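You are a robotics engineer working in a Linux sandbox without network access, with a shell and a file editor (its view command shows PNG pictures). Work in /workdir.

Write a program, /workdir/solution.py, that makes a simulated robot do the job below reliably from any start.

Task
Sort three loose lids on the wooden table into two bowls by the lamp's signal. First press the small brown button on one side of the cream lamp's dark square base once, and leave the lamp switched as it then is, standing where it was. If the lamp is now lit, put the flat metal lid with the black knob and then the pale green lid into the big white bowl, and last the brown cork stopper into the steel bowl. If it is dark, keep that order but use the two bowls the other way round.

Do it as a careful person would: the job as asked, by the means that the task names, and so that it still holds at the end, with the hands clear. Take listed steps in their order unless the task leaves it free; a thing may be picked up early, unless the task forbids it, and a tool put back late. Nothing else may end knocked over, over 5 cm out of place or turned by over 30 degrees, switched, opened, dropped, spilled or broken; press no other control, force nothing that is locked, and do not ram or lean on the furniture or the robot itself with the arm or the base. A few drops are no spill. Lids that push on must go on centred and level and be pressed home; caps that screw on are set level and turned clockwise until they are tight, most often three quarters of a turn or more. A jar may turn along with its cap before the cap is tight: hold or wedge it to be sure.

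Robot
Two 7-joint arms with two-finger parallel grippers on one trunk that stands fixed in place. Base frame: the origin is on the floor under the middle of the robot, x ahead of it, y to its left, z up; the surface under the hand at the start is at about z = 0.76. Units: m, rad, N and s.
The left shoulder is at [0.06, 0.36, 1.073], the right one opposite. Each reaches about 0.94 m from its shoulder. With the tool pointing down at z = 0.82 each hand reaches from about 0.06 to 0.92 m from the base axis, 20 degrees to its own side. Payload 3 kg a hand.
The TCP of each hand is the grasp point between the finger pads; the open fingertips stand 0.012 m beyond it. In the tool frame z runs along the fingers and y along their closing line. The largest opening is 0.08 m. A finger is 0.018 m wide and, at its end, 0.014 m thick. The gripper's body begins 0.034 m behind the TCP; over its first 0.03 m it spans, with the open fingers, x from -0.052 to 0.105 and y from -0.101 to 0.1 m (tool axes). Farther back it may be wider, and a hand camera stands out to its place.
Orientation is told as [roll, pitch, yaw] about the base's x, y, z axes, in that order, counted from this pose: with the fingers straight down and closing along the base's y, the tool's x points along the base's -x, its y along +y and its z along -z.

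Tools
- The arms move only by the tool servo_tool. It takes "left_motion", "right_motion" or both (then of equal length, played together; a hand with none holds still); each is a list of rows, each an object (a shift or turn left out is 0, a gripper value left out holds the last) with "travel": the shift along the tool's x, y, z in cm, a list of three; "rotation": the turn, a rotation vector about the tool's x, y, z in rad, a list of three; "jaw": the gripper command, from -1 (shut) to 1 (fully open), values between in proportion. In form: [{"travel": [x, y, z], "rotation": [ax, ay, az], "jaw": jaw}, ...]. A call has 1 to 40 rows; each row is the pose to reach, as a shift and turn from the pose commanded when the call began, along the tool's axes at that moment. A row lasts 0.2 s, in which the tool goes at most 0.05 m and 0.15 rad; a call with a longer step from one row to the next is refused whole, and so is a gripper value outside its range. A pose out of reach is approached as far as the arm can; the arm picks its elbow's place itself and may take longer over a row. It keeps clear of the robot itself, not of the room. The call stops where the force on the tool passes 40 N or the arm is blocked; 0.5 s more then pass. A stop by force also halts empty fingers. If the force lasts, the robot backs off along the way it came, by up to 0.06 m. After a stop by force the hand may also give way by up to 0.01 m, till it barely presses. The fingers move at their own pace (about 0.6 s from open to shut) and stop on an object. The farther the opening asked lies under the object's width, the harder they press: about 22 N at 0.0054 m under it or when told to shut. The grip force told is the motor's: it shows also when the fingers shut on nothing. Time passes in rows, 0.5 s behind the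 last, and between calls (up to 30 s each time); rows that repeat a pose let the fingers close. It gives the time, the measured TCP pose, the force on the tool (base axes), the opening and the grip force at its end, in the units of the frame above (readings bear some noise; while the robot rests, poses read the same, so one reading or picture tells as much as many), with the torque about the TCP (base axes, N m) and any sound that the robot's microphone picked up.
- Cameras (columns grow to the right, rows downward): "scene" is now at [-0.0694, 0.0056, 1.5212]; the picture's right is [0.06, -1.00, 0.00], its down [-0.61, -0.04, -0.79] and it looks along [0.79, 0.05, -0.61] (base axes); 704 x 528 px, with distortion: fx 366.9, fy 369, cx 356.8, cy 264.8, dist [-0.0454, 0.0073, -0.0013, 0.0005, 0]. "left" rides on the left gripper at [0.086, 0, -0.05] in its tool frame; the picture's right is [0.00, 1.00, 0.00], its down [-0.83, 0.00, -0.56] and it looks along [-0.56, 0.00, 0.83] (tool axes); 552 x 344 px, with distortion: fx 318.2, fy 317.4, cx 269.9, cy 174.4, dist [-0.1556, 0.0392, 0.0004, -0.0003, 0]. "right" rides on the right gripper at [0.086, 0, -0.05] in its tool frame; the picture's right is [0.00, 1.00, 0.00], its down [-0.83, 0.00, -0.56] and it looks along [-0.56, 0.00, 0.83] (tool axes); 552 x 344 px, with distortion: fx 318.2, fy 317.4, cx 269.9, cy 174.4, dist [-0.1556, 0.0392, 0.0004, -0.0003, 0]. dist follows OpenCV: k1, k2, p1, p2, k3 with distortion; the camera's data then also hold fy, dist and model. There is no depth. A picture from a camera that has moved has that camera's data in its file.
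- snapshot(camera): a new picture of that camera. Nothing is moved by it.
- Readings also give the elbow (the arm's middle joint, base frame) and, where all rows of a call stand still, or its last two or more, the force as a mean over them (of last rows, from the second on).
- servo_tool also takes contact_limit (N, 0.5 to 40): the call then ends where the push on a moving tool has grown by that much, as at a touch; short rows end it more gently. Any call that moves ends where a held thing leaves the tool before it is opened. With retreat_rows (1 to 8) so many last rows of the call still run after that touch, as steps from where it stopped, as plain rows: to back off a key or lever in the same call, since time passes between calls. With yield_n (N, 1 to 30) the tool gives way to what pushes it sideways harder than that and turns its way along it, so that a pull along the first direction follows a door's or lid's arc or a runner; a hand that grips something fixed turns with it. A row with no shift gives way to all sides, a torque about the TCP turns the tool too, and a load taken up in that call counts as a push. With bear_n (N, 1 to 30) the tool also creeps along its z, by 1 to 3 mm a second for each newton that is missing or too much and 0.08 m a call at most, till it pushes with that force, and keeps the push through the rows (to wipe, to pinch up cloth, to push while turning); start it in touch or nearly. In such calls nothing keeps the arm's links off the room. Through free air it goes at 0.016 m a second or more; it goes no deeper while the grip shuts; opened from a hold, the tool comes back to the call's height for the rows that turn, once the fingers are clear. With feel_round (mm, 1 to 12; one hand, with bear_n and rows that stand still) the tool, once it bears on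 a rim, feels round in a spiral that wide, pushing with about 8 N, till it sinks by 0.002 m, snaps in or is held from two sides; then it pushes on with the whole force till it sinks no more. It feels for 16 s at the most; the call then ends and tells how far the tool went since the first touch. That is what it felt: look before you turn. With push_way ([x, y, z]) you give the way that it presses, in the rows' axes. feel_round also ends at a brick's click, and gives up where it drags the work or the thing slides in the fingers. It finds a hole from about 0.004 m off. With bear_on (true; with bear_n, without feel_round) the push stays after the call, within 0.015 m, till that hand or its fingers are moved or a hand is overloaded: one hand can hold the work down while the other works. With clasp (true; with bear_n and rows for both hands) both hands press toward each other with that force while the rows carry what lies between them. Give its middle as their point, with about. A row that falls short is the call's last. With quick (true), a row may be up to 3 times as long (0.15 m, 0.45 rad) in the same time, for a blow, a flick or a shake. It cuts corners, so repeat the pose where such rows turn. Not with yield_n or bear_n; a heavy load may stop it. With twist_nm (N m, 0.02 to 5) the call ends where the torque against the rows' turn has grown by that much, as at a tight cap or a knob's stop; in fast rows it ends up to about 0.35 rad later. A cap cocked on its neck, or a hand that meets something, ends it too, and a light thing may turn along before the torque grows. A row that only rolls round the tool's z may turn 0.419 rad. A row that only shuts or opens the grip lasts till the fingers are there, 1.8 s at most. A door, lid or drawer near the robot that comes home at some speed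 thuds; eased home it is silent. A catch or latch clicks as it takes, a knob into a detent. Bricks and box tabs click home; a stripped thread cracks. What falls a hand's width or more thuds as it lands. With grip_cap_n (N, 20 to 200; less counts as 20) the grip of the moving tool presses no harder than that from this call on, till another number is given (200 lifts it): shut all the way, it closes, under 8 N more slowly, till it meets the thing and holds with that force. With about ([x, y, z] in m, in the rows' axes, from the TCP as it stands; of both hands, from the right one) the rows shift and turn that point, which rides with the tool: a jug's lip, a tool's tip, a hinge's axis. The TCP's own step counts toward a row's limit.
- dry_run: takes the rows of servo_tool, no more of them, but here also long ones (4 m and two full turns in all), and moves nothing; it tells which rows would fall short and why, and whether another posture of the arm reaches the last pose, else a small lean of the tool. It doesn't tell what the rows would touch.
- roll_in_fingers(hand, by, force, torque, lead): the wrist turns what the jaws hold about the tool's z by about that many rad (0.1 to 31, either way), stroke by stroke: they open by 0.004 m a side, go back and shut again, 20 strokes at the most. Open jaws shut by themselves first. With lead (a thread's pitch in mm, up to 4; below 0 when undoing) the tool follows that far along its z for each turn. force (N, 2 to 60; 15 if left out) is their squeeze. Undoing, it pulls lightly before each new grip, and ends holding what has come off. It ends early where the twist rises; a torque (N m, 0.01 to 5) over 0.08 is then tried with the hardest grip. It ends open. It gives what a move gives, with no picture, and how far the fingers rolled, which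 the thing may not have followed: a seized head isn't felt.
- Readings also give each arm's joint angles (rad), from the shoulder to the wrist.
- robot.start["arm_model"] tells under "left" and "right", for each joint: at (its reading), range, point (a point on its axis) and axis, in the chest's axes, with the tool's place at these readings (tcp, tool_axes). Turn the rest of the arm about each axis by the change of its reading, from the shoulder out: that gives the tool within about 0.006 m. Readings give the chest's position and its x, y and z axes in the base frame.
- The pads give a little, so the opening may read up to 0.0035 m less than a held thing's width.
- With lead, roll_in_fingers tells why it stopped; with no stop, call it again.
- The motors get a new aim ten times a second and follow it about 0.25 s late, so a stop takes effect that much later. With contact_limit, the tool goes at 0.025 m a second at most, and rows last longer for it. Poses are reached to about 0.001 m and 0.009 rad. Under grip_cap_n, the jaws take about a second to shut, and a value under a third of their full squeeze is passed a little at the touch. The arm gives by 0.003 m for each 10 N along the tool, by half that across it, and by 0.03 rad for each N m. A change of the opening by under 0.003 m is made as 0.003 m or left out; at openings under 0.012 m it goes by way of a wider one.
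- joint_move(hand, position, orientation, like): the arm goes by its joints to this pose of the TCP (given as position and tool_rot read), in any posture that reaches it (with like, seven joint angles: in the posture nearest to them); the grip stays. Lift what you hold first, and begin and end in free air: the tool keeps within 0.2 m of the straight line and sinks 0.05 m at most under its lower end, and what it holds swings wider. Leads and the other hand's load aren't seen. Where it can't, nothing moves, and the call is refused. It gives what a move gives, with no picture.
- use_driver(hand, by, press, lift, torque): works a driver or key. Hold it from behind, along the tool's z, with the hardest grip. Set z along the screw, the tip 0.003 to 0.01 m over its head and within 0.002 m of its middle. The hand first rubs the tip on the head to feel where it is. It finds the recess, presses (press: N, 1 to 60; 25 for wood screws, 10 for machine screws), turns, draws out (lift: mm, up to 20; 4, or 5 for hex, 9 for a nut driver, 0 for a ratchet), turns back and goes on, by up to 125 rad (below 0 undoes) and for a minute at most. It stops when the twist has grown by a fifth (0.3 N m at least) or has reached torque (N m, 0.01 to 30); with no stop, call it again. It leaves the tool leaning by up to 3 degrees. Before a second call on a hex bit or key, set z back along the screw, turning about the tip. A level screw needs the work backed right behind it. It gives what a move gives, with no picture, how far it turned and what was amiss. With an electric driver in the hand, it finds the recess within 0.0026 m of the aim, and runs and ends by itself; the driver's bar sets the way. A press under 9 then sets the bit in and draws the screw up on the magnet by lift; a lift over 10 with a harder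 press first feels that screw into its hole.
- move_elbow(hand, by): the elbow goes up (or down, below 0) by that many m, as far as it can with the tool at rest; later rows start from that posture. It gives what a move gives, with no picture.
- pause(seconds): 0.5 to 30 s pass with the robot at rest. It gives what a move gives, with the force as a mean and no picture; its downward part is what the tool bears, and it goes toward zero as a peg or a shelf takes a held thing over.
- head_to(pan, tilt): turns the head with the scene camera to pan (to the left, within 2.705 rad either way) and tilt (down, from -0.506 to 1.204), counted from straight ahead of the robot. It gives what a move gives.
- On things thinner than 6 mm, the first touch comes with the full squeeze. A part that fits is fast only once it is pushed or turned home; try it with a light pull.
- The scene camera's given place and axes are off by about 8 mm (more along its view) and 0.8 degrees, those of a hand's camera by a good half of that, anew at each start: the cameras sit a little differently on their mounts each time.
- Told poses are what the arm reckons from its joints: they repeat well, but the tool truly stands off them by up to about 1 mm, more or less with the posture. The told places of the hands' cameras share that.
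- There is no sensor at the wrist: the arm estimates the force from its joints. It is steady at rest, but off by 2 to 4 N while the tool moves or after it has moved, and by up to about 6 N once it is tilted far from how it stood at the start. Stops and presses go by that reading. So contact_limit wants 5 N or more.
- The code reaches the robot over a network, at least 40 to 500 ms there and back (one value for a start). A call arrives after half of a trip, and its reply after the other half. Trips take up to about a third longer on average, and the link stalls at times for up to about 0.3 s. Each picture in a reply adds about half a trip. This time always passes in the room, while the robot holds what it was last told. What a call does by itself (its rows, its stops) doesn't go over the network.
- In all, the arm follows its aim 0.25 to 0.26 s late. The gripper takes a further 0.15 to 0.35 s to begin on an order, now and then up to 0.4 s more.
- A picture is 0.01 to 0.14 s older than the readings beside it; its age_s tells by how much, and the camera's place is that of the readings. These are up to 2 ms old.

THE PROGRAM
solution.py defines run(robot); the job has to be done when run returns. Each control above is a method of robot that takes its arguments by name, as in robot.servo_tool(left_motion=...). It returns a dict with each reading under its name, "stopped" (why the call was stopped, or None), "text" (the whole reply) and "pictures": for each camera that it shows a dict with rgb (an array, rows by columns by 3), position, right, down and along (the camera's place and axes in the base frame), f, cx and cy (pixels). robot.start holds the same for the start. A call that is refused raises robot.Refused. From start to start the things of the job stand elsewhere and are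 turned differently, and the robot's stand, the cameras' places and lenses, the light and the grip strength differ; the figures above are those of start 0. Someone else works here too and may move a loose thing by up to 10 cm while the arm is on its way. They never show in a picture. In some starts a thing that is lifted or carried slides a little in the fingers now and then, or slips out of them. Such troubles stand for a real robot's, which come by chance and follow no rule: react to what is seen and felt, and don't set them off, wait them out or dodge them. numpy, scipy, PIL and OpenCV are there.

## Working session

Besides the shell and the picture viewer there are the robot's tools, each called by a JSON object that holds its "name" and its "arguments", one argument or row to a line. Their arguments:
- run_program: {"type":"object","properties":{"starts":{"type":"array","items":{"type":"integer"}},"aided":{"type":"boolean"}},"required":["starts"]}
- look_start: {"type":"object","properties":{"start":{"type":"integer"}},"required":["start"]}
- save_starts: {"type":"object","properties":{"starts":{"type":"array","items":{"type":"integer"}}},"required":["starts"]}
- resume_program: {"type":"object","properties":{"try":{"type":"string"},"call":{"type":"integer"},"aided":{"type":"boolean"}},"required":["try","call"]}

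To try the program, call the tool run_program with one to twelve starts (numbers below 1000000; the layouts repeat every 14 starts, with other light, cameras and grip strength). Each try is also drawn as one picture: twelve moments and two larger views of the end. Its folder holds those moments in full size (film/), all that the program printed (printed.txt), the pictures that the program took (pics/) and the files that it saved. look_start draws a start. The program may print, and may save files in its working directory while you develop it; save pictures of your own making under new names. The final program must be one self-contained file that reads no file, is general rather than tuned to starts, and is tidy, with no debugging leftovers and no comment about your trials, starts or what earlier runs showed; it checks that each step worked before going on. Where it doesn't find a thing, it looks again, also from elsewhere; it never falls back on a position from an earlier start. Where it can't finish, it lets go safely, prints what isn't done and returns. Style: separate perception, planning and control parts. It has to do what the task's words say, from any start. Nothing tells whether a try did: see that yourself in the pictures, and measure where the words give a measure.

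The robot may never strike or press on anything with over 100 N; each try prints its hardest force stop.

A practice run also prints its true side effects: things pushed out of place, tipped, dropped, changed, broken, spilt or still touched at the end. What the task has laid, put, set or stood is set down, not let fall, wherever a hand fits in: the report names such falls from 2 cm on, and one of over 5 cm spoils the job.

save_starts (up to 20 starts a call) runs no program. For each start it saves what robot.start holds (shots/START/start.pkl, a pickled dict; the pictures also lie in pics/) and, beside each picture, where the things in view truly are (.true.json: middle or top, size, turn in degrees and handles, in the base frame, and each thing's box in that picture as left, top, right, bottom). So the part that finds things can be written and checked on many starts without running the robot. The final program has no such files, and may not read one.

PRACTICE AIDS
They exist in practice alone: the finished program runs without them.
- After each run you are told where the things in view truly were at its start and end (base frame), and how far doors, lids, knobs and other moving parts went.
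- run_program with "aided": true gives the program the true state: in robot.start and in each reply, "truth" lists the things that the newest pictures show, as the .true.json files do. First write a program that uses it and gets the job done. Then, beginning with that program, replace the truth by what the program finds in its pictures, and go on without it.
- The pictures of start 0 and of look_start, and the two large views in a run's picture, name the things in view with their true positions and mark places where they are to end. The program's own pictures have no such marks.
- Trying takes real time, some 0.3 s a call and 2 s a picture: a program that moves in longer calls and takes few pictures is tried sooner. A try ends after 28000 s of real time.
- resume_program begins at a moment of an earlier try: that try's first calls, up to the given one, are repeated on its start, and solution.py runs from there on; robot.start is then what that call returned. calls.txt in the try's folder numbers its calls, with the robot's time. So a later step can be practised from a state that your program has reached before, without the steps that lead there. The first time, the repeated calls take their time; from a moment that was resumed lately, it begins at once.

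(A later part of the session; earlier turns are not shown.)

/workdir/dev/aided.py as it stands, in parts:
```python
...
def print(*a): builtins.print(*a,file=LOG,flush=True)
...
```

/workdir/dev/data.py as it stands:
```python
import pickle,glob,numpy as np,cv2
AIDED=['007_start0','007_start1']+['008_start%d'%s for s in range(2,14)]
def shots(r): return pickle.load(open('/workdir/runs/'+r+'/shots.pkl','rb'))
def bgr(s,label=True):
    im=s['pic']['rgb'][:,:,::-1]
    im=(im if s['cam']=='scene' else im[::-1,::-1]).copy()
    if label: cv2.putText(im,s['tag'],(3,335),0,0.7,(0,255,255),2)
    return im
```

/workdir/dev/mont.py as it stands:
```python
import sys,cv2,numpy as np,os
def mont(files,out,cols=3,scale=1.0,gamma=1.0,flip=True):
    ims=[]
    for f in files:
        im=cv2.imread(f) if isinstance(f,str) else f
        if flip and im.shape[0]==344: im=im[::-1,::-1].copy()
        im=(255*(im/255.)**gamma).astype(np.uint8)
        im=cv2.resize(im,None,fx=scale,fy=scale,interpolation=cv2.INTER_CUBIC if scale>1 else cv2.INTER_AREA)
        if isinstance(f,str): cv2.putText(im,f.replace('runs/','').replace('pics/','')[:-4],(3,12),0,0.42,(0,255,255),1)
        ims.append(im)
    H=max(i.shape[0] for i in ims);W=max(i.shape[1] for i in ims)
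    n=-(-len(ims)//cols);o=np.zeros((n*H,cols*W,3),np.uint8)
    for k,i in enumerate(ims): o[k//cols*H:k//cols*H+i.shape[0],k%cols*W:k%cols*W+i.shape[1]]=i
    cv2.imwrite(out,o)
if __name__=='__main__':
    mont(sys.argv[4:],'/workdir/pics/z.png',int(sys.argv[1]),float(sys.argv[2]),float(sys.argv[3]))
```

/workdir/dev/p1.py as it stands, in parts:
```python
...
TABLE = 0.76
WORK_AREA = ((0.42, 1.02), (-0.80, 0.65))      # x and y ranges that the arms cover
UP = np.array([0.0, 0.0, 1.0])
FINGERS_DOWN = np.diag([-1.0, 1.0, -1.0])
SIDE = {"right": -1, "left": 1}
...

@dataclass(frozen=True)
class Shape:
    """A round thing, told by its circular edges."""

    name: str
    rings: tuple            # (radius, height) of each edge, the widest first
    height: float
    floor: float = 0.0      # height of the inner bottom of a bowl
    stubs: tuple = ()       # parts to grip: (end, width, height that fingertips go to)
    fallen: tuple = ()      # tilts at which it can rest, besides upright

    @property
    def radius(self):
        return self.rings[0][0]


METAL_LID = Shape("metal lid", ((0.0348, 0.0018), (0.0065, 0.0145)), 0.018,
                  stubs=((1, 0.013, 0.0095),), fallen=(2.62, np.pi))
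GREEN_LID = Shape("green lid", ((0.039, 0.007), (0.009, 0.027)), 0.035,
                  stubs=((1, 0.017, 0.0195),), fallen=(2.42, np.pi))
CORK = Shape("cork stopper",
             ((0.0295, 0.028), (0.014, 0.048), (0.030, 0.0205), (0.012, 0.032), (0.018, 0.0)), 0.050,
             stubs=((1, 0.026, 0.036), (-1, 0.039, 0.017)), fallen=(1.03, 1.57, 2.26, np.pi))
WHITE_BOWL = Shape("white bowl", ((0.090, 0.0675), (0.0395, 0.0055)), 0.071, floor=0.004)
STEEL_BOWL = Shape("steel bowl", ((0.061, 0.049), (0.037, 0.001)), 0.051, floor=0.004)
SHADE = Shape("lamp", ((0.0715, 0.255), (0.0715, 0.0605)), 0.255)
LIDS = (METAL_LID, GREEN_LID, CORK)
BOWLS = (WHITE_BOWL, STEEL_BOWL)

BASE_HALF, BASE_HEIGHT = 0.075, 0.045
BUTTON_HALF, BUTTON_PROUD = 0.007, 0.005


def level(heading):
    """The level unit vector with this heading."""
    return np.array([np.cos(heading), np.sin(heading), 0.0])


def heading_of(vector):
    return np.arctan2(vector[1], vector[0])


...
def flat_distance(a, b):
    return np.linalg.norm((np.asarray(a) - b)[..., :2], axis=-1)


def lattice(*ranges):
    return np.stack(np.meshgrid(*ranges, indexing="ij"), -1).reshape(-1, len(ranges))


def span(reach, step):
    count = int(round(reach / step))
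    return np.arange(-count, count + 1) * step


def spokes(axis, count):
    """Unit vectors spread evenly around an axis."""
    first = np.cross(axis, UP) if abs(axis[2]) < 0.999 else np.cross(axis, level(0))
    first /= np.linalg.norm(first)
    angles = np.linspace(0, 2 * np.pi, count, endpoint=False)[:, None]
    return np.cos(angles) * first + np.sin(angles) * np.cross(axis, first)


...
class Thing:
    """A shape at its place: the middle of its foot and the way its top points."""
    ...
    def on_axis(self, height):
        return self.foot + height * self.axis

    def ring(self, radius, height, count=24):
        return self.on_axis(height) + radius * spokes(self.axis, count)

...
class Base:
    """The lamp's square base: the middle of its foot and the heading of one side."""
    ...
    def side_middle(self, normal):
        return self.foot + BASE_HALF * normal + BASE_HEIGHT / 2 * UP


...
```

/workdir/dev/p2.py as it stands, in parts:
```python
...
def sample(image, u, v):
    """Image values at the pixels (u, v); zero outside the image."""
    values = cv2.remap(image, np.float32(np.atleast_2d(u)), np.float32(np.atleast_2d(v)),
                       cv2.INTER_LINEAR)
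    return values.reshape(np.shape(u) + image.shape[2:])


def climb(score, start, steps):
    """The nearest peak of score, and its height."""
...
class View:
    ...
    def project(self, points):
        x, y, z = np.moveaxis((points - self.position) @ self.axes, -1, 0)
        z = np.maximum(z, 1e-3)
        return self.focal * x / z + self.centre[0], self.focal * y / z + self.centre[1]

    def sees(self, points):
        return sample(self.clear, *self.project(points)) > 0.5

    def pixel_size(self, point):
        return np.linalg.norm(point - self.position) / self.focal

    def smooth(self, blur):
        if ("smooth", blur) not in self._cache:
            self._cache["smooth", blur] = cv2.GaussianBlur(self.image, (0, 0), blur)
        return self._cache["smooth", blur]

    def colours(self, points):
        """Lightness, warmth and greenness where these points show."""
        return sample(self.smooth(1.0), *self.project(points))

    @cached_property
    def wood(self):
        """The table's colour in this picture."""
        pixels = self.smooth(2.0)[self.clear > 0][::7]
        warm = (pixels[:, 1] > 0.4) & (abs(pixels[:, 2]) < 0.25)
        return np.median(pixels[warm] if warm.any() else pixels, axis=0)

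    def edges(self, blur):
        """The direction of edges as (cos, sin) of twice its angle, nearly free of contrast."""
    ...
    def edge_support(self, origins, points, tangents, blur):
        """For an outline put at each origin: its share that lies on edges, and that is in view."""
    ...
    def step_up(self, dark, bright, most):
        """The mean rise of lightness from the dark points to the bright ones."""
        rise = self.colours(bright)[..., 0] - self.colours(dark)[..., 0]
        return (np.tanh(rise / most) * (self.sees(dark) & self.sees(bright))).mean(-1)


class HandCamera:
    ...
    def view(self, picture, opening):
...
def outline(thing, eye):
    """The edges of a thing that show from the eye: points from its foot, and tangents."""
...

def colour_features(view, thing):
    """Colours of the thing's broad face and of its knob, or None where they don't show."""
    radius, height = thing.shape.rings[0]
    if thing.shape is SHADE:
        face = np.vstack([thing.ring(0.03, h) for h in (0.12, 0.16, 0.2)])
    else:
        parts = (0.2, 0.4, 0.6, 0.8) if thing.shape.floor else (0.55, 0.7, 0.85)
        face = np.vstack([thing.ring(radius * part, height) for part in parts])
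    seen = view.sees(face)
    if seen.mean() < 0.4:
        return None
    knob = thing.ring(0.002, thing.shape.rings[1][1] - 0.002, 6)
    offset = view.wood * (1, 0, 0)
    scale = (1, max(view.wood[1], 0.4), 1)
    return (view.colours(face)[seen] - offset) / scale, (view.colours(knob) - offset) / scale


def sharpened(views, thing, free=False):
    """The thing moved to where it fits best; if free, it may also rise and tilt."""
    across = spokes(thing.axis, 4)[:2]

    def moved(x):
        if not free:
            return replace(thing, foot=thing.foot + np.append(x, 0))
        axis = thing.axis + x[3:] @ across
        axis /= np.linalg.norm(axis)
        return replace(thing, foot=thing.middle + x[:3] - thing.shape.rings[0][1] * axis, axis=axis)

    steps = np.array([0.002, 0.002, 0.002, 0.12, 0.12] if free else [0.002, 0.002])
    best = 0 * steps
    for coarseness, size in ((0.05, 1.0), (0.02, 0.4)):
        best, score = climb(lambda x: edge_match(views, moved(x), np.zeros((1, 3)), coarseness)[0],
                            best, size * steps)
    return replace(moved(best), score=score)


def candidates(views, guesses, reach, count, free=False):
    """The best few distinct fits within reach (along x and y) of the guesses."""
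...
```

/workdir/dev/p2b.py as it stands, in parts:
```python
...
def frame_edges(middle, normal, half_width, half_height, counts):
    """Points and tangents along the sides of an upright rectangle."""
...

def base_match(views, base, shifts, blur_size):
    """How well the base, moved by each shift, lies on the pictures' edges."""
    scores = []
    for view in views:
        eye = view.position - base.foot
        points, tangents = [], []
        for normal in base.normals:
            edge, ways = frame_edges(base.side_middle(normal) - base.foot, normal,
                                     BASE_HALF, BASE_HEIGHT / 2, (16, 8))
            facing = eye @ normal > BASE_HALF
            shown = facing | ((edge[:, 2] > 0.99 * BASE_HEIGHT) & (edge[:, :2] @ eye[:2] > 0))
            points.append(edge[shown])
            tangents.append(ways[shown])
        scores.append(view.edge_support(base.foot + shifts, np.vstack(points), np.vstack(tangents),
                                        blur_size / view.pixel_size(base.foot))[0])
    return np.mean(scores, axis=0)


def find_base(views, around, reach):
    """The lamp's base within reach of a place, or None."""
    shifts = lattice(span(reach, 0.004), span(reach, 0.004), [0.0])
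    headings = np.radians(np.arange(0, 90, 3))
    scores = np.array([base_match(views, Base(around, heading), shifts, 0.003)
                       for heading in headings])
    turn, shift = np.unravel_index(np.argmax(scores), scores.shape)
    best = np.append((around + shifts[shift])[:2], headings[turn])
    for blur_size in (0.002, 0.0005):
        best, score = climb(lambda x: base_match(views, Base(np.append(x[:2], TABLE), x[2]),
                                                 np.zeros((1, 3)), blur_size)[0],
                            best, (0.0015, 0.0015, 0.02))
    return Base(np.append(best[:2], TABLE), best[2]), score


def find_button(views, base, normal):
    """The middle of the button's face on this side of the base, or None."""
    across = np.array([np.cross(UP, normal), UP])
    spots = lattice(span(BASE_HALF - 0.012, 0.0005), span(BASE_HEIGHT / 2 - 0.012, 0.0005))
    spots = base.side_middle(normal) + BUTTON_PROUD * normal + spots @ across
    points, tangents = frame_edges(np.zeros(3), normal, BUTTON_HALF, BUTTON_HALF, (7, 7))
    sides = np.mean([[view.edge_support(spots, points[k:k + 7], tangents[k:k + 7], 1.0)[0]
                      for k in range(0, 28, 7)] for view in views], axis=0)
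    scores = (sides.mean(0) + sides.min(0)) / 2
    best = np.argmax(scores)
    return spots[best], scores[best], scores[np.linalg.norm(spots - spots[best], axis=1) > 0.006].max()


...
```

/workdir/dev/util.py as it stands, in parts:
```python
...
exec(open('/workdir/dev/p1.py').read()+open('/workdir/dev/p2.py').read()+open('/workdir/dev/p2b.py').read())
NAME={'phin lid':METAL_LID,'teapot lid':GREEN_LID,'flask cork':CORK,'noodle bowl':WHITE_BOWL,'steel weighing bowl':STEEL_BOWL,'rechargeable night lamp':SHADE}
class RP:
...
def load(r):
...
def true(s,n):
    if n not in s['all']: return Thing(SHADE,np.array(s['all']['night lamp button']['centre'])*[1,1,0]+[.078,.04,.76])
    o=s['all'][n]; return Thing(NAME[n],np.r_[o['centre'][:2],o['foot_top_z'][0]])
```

```bash
cd /workdir/dev && cat > t6.py <<'E'
import util
from util import *
from mont import mont
np.set_printoptions(precision=2,suppress=True,linewidth=200)
D=[]
ims=[]
for r in AIDED:
    S,C,st=load(r)
    ss=[s for s in S if s['cam']=='left' and s['tag'] in('over','lamp1','lamp2')]; V=[s['view']() for s in ss]
    D.append((V,true(ss[-1],'rechargeable night lamp'),np.array(ss[-1]['all']['night lamp button']['handles'][0])))
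    if len(ims)<6: ims.append(bgr(ss[2])[20:190,170:500])
mont(ims,'/workdir/pics/z.png',2,2.5,0.6,flip=False)
for hw,hh in((.075,.0225),(.0745,.022),(.074,.022),(.074,.0215),(.0735,.0215)):
  for sel in ((1,),(2,),(1,2)):
    R=[]
    for V,th,bt in D:
        W=[V[i] for i in sel]
        def f(x,blur):
            p,t=frame_edges(np.zeros(3),-level(x[3]),hw,hh,(16,12))
            return np.mean([v.edge_support(x[:3],p,t,blur)[0][0] for v in W])
        x0=np.r_[th.foot+[-.075,0,.0225],0]; x=x0
        for blur in(2.8,1.0): x,s=climb(lambda x:f(x,blur),x,(.0015,.0015,.0015,.02))
        e=x-x0; R.append(np.r_[e[:3]*1e3,np.degrees(e[3]),s,(e[0]+.04*e[3])*1e3])
    R=np.array(R); print(hw,hh,sel,R.mean(0),R.std(0))
E
python3 t6.py
```

```text
0.075 0.0225 (1,) [ 5.57 -0.59 -2.87 -0.35  1.14  5.33] [0.6  0.38 0.66 0.43 0.02 0.52]
0.075 0.0225 (2,) [ 5.46 -0.86 -3.63  1.05  1.02  6.19] [0.34 0.94 1.68 1.21 0.03 0.88]
0.075 0.0225 (1, 2) [ 5.26 -0.49 -2.45  0.14  1.03  5.36] [0.39 0.57 1.23 0.8  0.04 0.67]
0.0745 0.022 (1,) [ 3.76 -0.62 -2.01 -0.32  1.14  3.53] [0.56 0.44 0.67 0.44 0.02 0.57]
0.0745 0.022 (2,) [ 4.18 -0.53 -3.73  0.37  1.03  4.44] [0.31 0.64 1.54 0.82 0.04 0.7 ]
0.0745 0.022 (1, 2) [ 4.09 -0.52 -3.14  0.11  1.03  4.17] [0.47 0.66 1.35 0.95 0.04 1.02]
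0.074 0.022 (1,) [ 2.42 -0.6  -1.32 -0.35  1.14  2.17] [0.58 0.42 0.65 0.39 0.02 0.53]
0.074 0.022 (2,) [ 2.99 -0.61 -3.17  0.4   1.03  3.27] [0.27 0.64 1.64 0.98 0.03 0.82]
0.074 0.022 (1, 2) [ 2.78 -0.46 -1.89 -0.08  1.06  2.72] [0.43 0.35 0.92 0.53 0.03 0.69]
0.074 0.0215 (1,) [ 2.18 -0.72 -1.39 -0.03  1.1   2.16] [0.69 0.49 0.57 0.58 0.03 0.92]
0.074 0.0215 (2,) [ 3.2  -1.42 -3.44  1.86  1.02  4.5 ] [0.47 1.38 1.09 2.55 0.04 2.01]
0.074 0.0215 (1, 2) [ 3.06 -0.38 -4.02 -0.2   1.05  2.92] [0.45 0.5  0.55 0.75 0.02 0.87]
0.0735 0.0215 (1,) [ 0.76 -0.68 -0.77 -0.13  1.12  0.68] [0.58 0.43 0.65 0.5  0.02 0.7 ]
0.0735 0.0215 (2,) [ 1.75 -0.57 -3.1   0.22  1.01  1.9 ] [0.28 0.98 1.52 1.78 0.04 1.41]
0.0735 0.0215 (1, 2) [ 1.81 -0.51 -3.67 -0.02  1.04  1.79] [0.41 0.43 0.66 0.76 0.02 0.85]
```

View /workdir/pics/z.png

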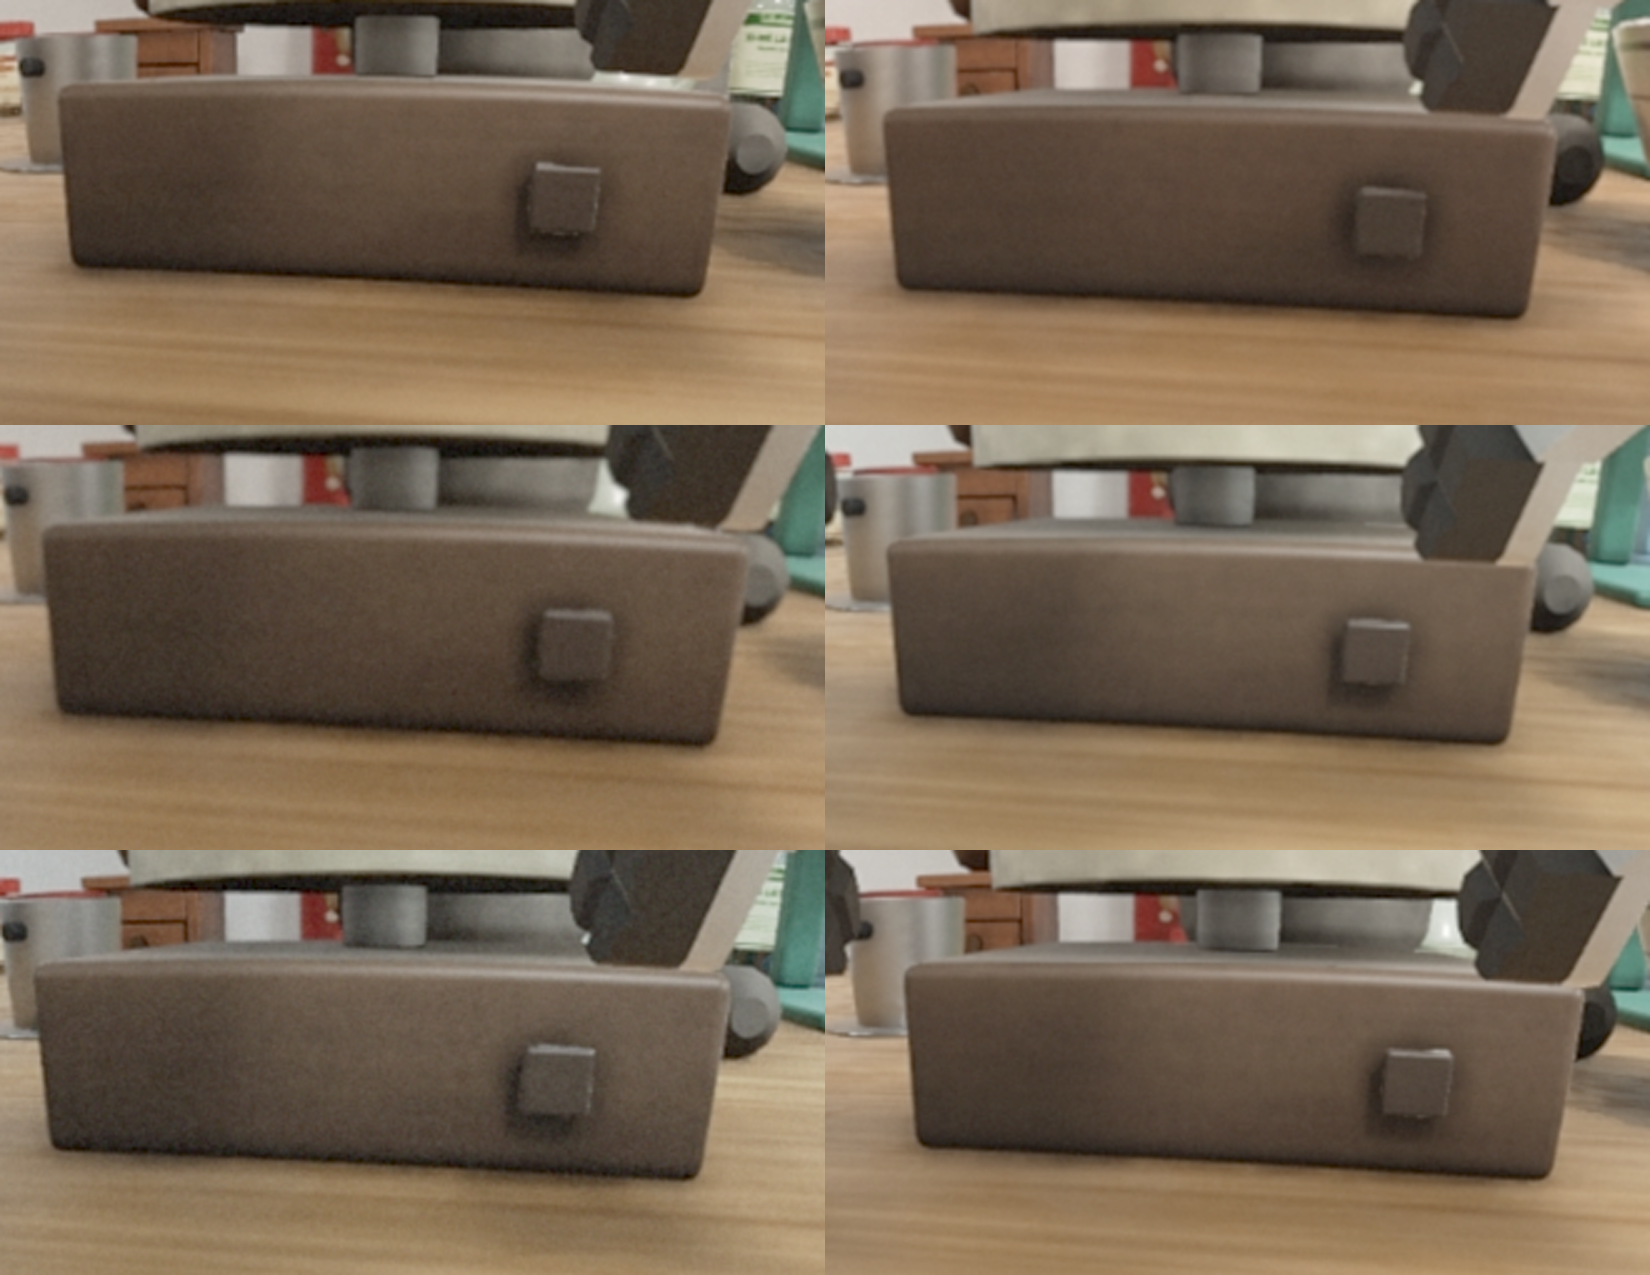

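```bash
cd /workdir/dev && python3 - <<'E'
s=open('p1.py').read()
a=s.index('@dataclass(frozen=True)'); b=s.index('def level(')
s=s[:a]+'''@dataclass(frozen=True)
class Shape:
    """A round thing, told by its circular edges and its colour."""

    name: str
    height: float
    rings: tuple            # (radius, height) of each edge: the widest, then the knob or floor
    tint: tuple             # ranges of lightness, warmth and greenness, relative to the table
    least_match: float = 0.7
    dark_knob: bool = False
    knob_width: float = 0.0
    knob_grip: float = 0.0  # height to which the fingertips go beside the knob
    floor: float = 0.0      # height of the inner bottom of a bowl

    @property
    def radius(self):
        return self.rings[0][0]


METAL_LID = Shape("metal lid", 0.018, ((0.0348, 0.0018), (0.0065, 0.0145)),
                  ((-0.9, 1.2), (-0.4, 0.8), (-0.06, 0.06)),
                  dark_knob=True, knob_width=0.013, knob_grip=0.0095)
GREEN_LID = Shape("green lid", 0.035, ((0.039, 0.007), (0.009, 0.027)),
                  ((0.05, 1.2), (-0.4, 0.5), (0.028, 0.16)),
                  knob_width=0.017, knob_grip=0.0195)
CORK = Shape("cork stopper", 0.050,
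             ((0.0295, 0.028), (0.014, 0.048), (0.030, 0.0205), (0.012, 0.032), (0.018, 0.0)),
             ((-1.0, 0.5), (0.8, 1.7), (-0.06, 0.08)),
             least_match=0.55, knob_width=0.026, knob_grip=0.036)
WHITE_BOWL = Shape("white bowl", 0.071, ((0.090, 0.0675), (0.0395, 0.0055)),
                   ((0.15, 1.3), (-0.4, 0.5), (-0.06, 0.06)), floor=0.004)
STEEL_BOWL = Shape("steel bowl", 0.051, ((0.061, 0.049), (0.037, 0.001)),
                   ((-1.2, 1.0), (-0.4, 0.5), (-0.05, 0.04)), floor=0.004)
SHADE = Shape("lamp", 0.255, ((0.0715, 0.255), (0.0715, 0.0605)),
              ((0.2, 1.5), (-0.3, 0.6), (-0.06, 0.10)), least_match=0.55)
LIDS = (METAL_LID, GREEN_LID, CORK)
BOWLS = (WHITE_BOWL, STEEL_BOWL)

BASE_HALF, BASE_HEIGHT, BASE_ROUNDING = 0.075, 0.044, 0.0024
BUTTON_HALF, BUTTON_PROUD = 0.007, 0.005


'''+s[b:]
open('p1.py','w').write(s)

s=open('p2.py').read()
a=s.index('def colour_features'); b=s.index('def sharpened')
s=s[:a]+'''def colour_fits(views, thing):
    """Whether the thing's broad face and its knob show in their right colours."""
    shape = thing.shape
    face = np.vstack([thing.ring(shape.radius * part, shape.rings[0][1])
                      for part in (0.55, 0.7, 0.85)])
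    knob = thing.ring(0.002, shape.rings[1][1] - 0.002, 6)
    face, knob = (np.vstack([view.tints(points)[view.sees(points)] for view in views])
                  for points in (face, knob))
    if len(face) < 30 or (shape in LIDS and not len(knob)):
        return False
    low, high = np.transpose(shape.tint)
    if ((low < face) & (face < high)).all(1).mean() < 0.45:
        return False
    return shape not in LIDS or shape.dark_knob == (
        np.median(knob[:, 0]) < np.median(face[:, 0]) - 0.45)


'''+s[b:]
s=s.replace('''    def colours(self, points):
        """Lightness, warmth and greenness where these points show."""
        return sample(self.smooth(1.0), *self.project(points))

    @cached_property
    def wood(self):
        """The table's colour in this picture."""
        pixels = self.smooth(2.0)[self.clear > 0][::7]
        warm = (pixels[:, 1] > 0.4) & (abs(pixels[:, 2]) < 0.25)
        return np.median(pixels[warm] if warm.any() else pixels, axis=0)
''','''    def lightness(self, points):
        return sample(self.smooth(1.0), *self.project(points))[..., 0]

    @cached_property
    def tinted(self):
        """The picture in colours by which the table's wood is (0, 1, 0) and grey is (any, 0, 0)."""
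        pixels = self.smooth(2.0)[self.clear > 0][::7]
        warm = (pixels[:, 1] > 0.4) & (abs(pixels[:, 2]) < 0.25)
        wood = np.median(pixels[warm] if warm.any() else pixels, axis=0)
        lightness, warmth, greenness = cv2.split(self.smooth(1.0))
        warmth = warmth / max(wood[1], 0.4)
        return cv2.merge([lightness - wood[0], warmth, greenness - warmth * wood[2]])

    def tints(self, points):
        return sample(self.tinted, *self.project(points))
''').replace("self.colours(bright)[..., 0] - self.colours(dark)[..., 0]","self.lightness(bright) - self.lightness(dark)")
s+='''

def best_fit(views, guesses, reach, free=False):
    """The best fit near the guesses that has the right edges and colours, or None."""
    fits = [fit for fit in candidates(views, guesses, reach, 8, free)
            if fit.score > fit.shape.least_match and colour_fits(views, fit)]
    return max(fits, key=lambda fit: fit.score, default=None)


def find_standing(views, shape):
    """A shape that stands anywhere in the work area, or None."""
    tiles = lattice(*(np.arange(low + 0.1, high, 0.2) for low, high in WORK_AREA), [TABLE])
    return best_fit(views, [Thing(shape, foot) for foot in tiles], 0.1)


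def find_in_bowl(views, shape, bowl):
    """A lid that lies in the bowl, perhaps askew or on another lid, or None."""
    guesses = [Thing(shape, bowl.on_axis(bowl.shape.floor + rise), axis)
               for rise in (0.0, 0.018) for axis in (UP, *(0.92 * UP + 0.39 * spokes(UP, 4)))]
    lid = best_fit(views, guesses, bowl.shape.radius - shape.radius, free=True)
    return lid if lid and bowl.holds(lid) else None
'''
open('p2.py','w').write(s)
s=open('p1.py').read()
s=s.replace('''    @property
    def upright(self):
        return self.axis[2] > 0.99
''','''    def holds(self, other):
        return (flat_distance(other.middle, self.foot) < self.shape.radius - 0.02
                and other.middle[2] < self.foot[2] + self.shape.height + 0.01)
''').replace('((0.42, 1.02), (-0.80, 0.65))','((0.42, 1.02), (-0.80, 0.60))')
open('p1.py','w').write(s)

s=open('p2b.py').read()
s=s.replace('''            edge, ways = frame_edges(base.side_middle(normal) - base.foot, normal,
                                     BASE_HALF, BASE_HEIGHT / 2, (16, 8))
''','''            middle = base.side_middle(normal) - base.foot - BASE_ROUNDING * normal
            edge, ways = frame_edges(middle, normal, BASE_HALF - 0.4 * BASE_ROUNDING,
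                                     BASE_HEIGHT / 2, (16, 12))
''')
a=s.index('def find_base'); b=s.index('def find_button')
s=s[:a]+'''def find_base(view, around, reach):
    """The lamp's base within reach of a place, or None."""
    shifts = lattice(span(reach, 0.004), span(reach, 0.004), [0.0])
    headings = np.radians(np.arange(0, 90, 3))
    scores = np.array([base_match(view, Base(around, heading), shifts, 0.003)
                       for heading in headings])
    turn, shift = np.unravel_index(np.argmax(scores), scores.shape)
    best = np.append(around + shifts[shift], headings[turn])
    for blur_size in (0.002, 0.0005):
        best, score = climb(
            lambda x, size=blur_size: base_match(view, Base(x[:3], x[3]), NO_SHIFT, size)[0],
            best, (0.0015, 0.0015, 0.0015, 0.02))
    return Base(np.append(best[:2], TABLE), best[3]) if score > 0.55 else None


'''+s[b:]
a=s.index('def base_match'); b=s.index('def find_base')
s=s[:a]+'''def base_match(view, base, shifts, blur_size):
    """How well the base, moved by each shift, lies on the picture's edges."""
    eye = view.position - base.foot
    points, tangents = [], []
    for normal in base.normals:
        middle = base.side_middle(normal) - base.foot - BASE_ROUNDING * normal
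        edge, ways = frame_edges(middle, normal, BASE_HALF - 0.4 * BASE_ROUNDING,
                                 BASE_HEIGHT / 2, (16, 12))
        before_shade = (edge[:, 2] > 0.99 * BASE_HEIGHT) & (edge[:, :2] @ eye[:2] > 0)
        shown = (eye @ normal > BASE_HALF) | before_shade
        points.append(edge[shown])
        tangents.append(ways[shown])
    return view.edge_support(base.foot + shifts, np.vstack(points), np.vstack(tangents),
                             blur_size / view.pixel_size(base.foot))[0]


'''+s[b:]
s=s[:s.index('def find_button')]+'''def find_button(view, base, normal):
    """The middle of the button's face on this side of the base, or None."""
    spots = lattice(span(BASE_HALF - 0.012, 0.0005), span(BASE_HEIGHT / 2 - 0.012, 0.0005))
    spots = base.side_middle(normal) + BUTTON_PROUD * normal + spots @ [np.cross(UP, normal), UP]
    points, tangents = frame_edges(np.zeros(3), normal, BUTTON_HALF, BUTTON_HALF, (7, 7))
    sides = np.array([view.edge_support(spots, *side, 1.0)[0]
                      for side in zip(np.split(points, 4), np.split(tangents, 4))])
    scores = (sides.mean(0) + sides.min(0)) / 2
    best = np.argmax(scores)
    rival = scores[np.linalg.norm(spots - spots[best], axis=1) > BUTTON_HALF].max()
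    return spots[best] if scores[best] > max(0.3, 1.25 * rival) else None


def is_lit(view, shade):
    """A lit shade's wall shows lighter than its top, which lets no light through."""
    front = heading_of(view.position - shade.foot)
    wall = np.array([shade.on_axis(height) + SHADE.radius * level(front + turn)
                     for height in (0.10, 0.15, 0.20) for turn in (-0.7, 0.0, 0.7)])
    top = shade.ring(SHADE.radius / 2, SHADE.height)
    return bool(np.median(view.lightness(wall)) - np.median(view.lightness(top)) > 0.05)


# ---------------------------------------------------------------- the rest of the table

def open_ground(view, things):
    """A mask of where the picture shows bare wood or one of the given things."""
    lightness, warmth, greenness = cv2.split(view.tinted)
    contrast = cv2.morphologyEx(lightness, cv2.MORPH_GRADIENT, np.ones((3, 3)))
    mask = np.uint8((lightness > -1.0) & (abs(warmth - 1.1) < 0.5) & (abs(greenness) < 0.06)
                    & (contrast < 0.22))
    for thing in things:
        if view.sees(thing.hull).any():
            corners = cv2.convexHull(np.int32(view.project(thing.hull)).T.copy())
            cv2.fillConvexPoly(mask, corners, 1)
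            cv2.polylines(mask, [corners], True, 1, 14)
    return cv2.erode(mask * view.clear, cv2.getStructuringElement(cv2.MORPH_ELLIPSE, (17, 17)))
'''
open('p2b.py','w').write(s)
s=open('p2.py').read().replace('np.zeros((1, 3))','NO_SHIFT'); open('p2.py','w').write(s)
s=open('p1.py').read().replace('FINGERS_DOWN = ','NO_SHIFT = np.zeros((1, 3))\nFINGERS_DOWN = '); open('p1.py','w').write(s)
E
cat > t7.py <<'E'
from util import *
from mont import mont
import multiprocessing as mp
np.set_printoptions(precision=2,suppress=True,linewidth=200)
cv2.setNumThreads(1)
def one(r):
    S,C,st=load(r); out=[]
    for s in S:
        if s['cam']=='scene' or s['tag'].split()[0] not in('over','high','check','lost','park'): continue
        v=s['view']()
        for n,sh in NAME.items():
            if sh is SHADE or n not in s['all']: continue
            th=true(s,n); vis=v.sees(th.hull).mean()
            tiles = lattice(*(np.arange(low + 0.1, high, 0.2) for low, high in WORK_AREA), [TABLE])
            cs=[c for c in candidates([v],[Thing(sh,f) for f in tiles],0.1,8)]
            t=[c for c in cs if flat_distance(c.foot,th.foot)<0.025]
            if vis>0.9 and th.foot[2]<0.762 and s['tag']!='park':
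                c=max(t,key=lambda c:c.score,default=None); out.append((n,'T',c.score if c else 0,bool(c and colour_fits([v],c)),r,s['tag'],th.foot[:2]))
            for c in cs:
                if flat_distance(c.foot,th.foot)>=0.025 and colour_fits([v],c): out.append((n,'F',c.score,True,r,s['tag'],c.foot[:2]))
        if s['tag'].startswith('check'):
            n=s['tag'][6:]; bn='steel weighing bowl' if 'cork' in n else 'noodle bowl'
            for m in list(NAME)[:3]:
                c=find_in_bowl([v],NAME[m],true(s,bn))
                if (c is not None)!=(m==n): out.append((m,'B',c.score if c else 0,m==n,r,s['tag'],0))
    ss=[s for s in S if s['cam']=='left' and s['tag'] in('over','lamp1','lamp2')]; V=[s['view']() for s in ss]
    th=true(ss[-1],'rechargeable night lamp'); bt=np.array(ss[-1]['all']['night lamp button']['handles'][0])
    b1=find_base(V[0],th.foot+[.03,-.02,0],0.07); b=find_base(V[1],b1.foot,0.012); n=min(b.normals,key=lambda n:n[0])
    return out,np.r_[(b1.foot-th.foot)[:2],find_button(V[1],b,n)-bt,find_button(V[2],b,n)-bt]*1e3
res=mp.Pool(2).map(one,AIDED); out=sum([r[0] for r in res],[]); B=np.array([r[1] for r in res]); print(B.min(0),B.mean(0),B.max(0),sep='\n')
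for n in NAME:
    T=sorted([o for o in out if o[:2]==(n,'T')],key=lambda o:o[2]*o[3]); F=sorted([o for o in out if o[:2]==(n,'F')],key=lambda o:-o[2])
    print(n,len(T),len(F))
    for o in T[:4]+F[:3]+[o for o in out if o[:2]==(n,'B')]: print('   ',o[1],round(o[2],2),*o[3:])
ims=[]
for r in AIDED[:9:2]+AIDED[9:10]:
    S,C,st=load(r); s=[s for s in S if s['tag']=='over'][0]; v=s['view'](); m=open_ground(v,[true(s,n) for n in list(NAME)[:5]])
    g=np.uint8(np.clip(np.exp(v.image[...,0])-8,0,255)); ims.append(cv2.merge([g,g,np.where(m>0,g,255).astype(np.uint8)]))
mont(ims,'/workdir/pics/z.png',3,0.8,1,flip=False)
E
time python3 t7.py
```

```text
[-5.16 -3.78 -1.3  -1.68 -2.   -1.3  -1.08 -1.5 ]
[-3.15 -1.18  0.2  -0.94 -0.36  0.2  -0.16 -0.75]
[-0.21  0.78  1.    0.23  2.    1.    0.73  0.5 ]
phin lid 34 19
    T 0 False 008_start10 over [ 0.58 -0.02]
    T 0.82 True 008_start6 over [ 0.69 -0.12]
    T 0.92 True 008_start5 high phin lid [ 0.6  -0.02]
    T 1.08 True 008_start7 over [ 0.65 -0.08]
    F 0.89 True 008_start8 over [ 0.72 -0.15]
    F 0.58 True 008_start5 high teapot lid [ 0.96 -0.35]
    F 0.55 True 007_start0 check phin lid [ 0.77 -0.16]
teapot lid 40 40
    T 0.47 True 008_start4 check teapot lid [0.61 0.04]
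    T 0.99 True 007_start0 check phin lid [ 0.77 -0.16]
    T 1.0 True 008_start9 high phin lid [ 0.68 -0.24]
    T 1.05 True 007_start1 high phin lid [ 0.73 -0.05]
    F 0.58 True 008_start4 check teapot lid [ 0.86 -0.14]
    F 0.5 True 008_start12 park [ 0.9  -0.11]
    F 0.5 True 007_start1 park [0.92 0.  ]
flask cork 35 201
    T 0 False 007_start1 high phin lid [ 0.67 -0.38]
    T 0 False 008_start10 high phin lid [ 0.62 -0.25]
    T 0.71 True 008_start7 over [ 0.74 -0.33]
    T 0.73 True 008_start4 over [ 0.75 -0.48]
    F 0.54 True 008_start6 high teapot lid [ 0.72 -0.56]
    F 0.5 True 007_start0 over [1.02 0.13]
    F 0.5 True 008_start4 over [ 0.81 -0.74]
noodle bowl 29 147
    T 1.03 True 008_start6 over [0.72 0.02]
    T 1.04 True 008_start7 over [0.72 0.07]
    T 1.06 True 007_start1 over [0.77 0.22]
    T 1.08 True 008_start11 high phin lid [0.63 0.03]
    F 0.57 True 008_start3 high flask cork [ 0.97 -0.7 ]
    F 0.55 True 008_start4 over [ 0.62 -0.01]
    F 0.54 True 008_start11 over [ 0.81 -0.06]
steel weighing bowl 42 420
    T 1.13 False 007_start0 check flask cork [ 0.92 -0.25]
    T 1.14 False 007_start1 check flask cork [ 0.92 -0.15]
    T 1.22 False 008_start6 check flask cork [ 0.81 -0.45]
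    T 1.12 False 008_start13 check flask cork [ 0.92 -0.3 ]
    F 1.05 True 008_start5 high phin lid [ 0.8  -0.19]
    F 1.05 True 008_start5 high phin lid [ 0.8  -0.19]
    F 1.04 True 008_start13 high teapot lid [ 0.86 -0.17]
rechargeable night lamp 0 0
real	2m9.073s
user	3m44.454s
sys	0m1.536s
```

View /workdir/pics/z.png

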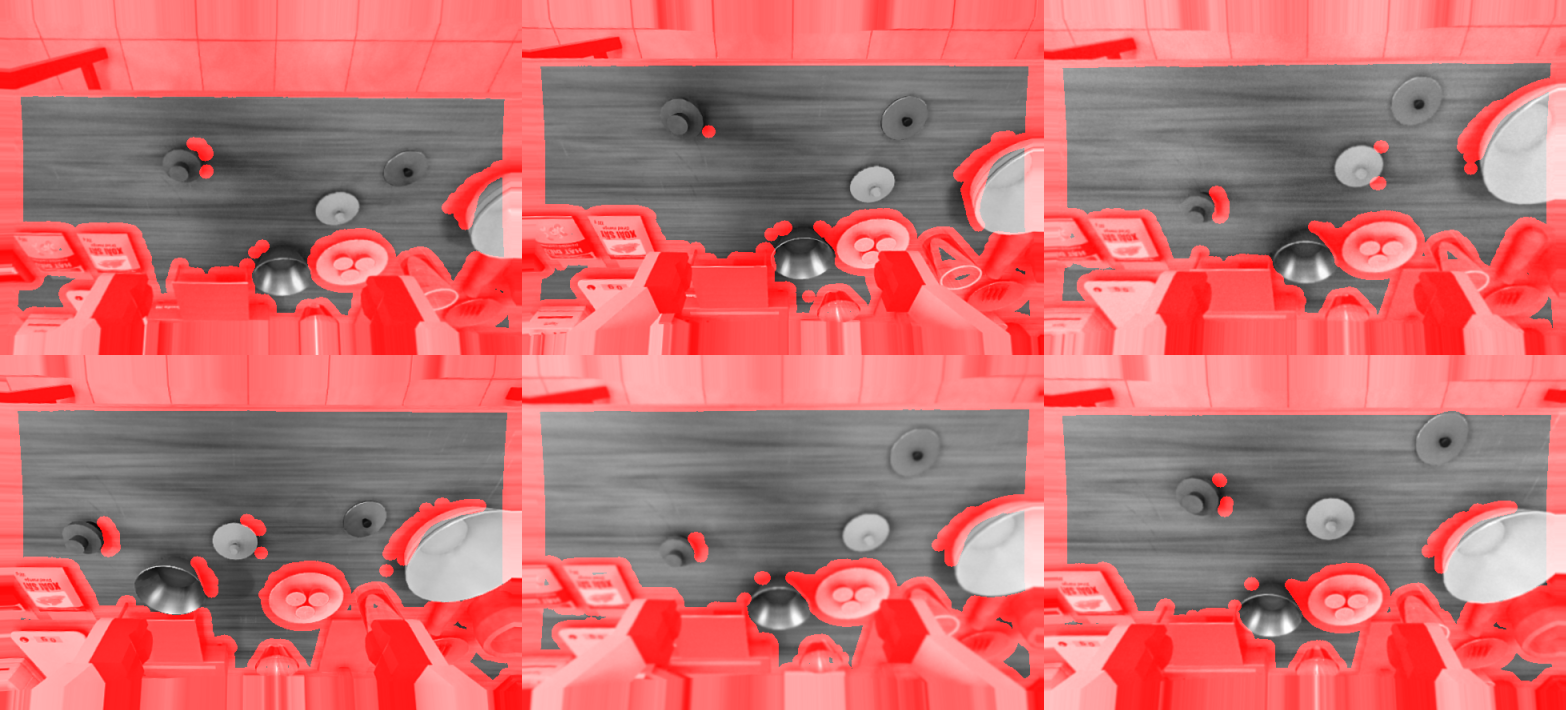

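```bash
cd /workdir/dev && cat >> util.py <<'E'
def draw(v,things,cols=((0,255,0),(0,0,255),(255,0,0),(255,255,0))):
    L,W,G=cv2.split(v.image); g=L+G/2; im=np.uint8(np.clip(np.exp(cv2.merge([g-G-W/2,g,g-G+W/2]))-8,0,255)*(0.5+0.5*v.clear[...,None]))
    for t,c in zip(things,itertools.cycle(cols)):
        if t is None: continue
        for u in np.transpose(v.project(t.foot+outline(t,v.position)[0])): cv2.circle(im,tuple(np.int32(np.clip(u,-1e4,1e4)*8)),8,c,-1,cv2.LINE_AA,3)
    return im[::-1,::-1].copy()
E
python3 - <<'E'
from util import *
from mont import mont
ims=[]
for r,tag,n in(('008_start8','over','phin lid'),('008_start10','over','phin lid'),('007_start1','high phin lid','flask cork'),('008_start10','high phin lid','flask cork'),('008_start6','high teapot lid','flask cork'),('008_start4','check teapot lid','teapot lid')):
    S,C,st=load(r); s=[s for s in S if s['tag']==tag][-1]; v=s['view'](); th=true(s,n)
    c=find_standing([v],NAME[n]); print(r,th.foot,sharpened([v],th).score,c and (c.foot,c.score), s['all'][n]['tilt'])
    ims.append(draw(v,[th,c]))
mont(ims,'/workdir/pics/z.png',3,0.9,.8,flip=False)
E
```

```text
008_start8 [ 0.582 -0.103  0.76 ] 0.5782975469316756 (array([ 0.72248373, -0.1460252 ,  0.76      ]), np.float64(0.8855929691193613)) 0
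008_start10 [ 0.581 -0.022  0.76 ] 1.090453349897003 None 0
007_start1 [ 0.667 -0.382  0.76 ] 0.7084763968487761 None 0
008_start10 [ 0.618 -0.248  0.76 ] 0.8915949591668847 None 0
008_start6 [ 0.711 -0.584  0.76 ] 0.49973428249359136 None 0
008_start4 [0.612 0.039 0.758] 0.4223267734050751 None 32
```

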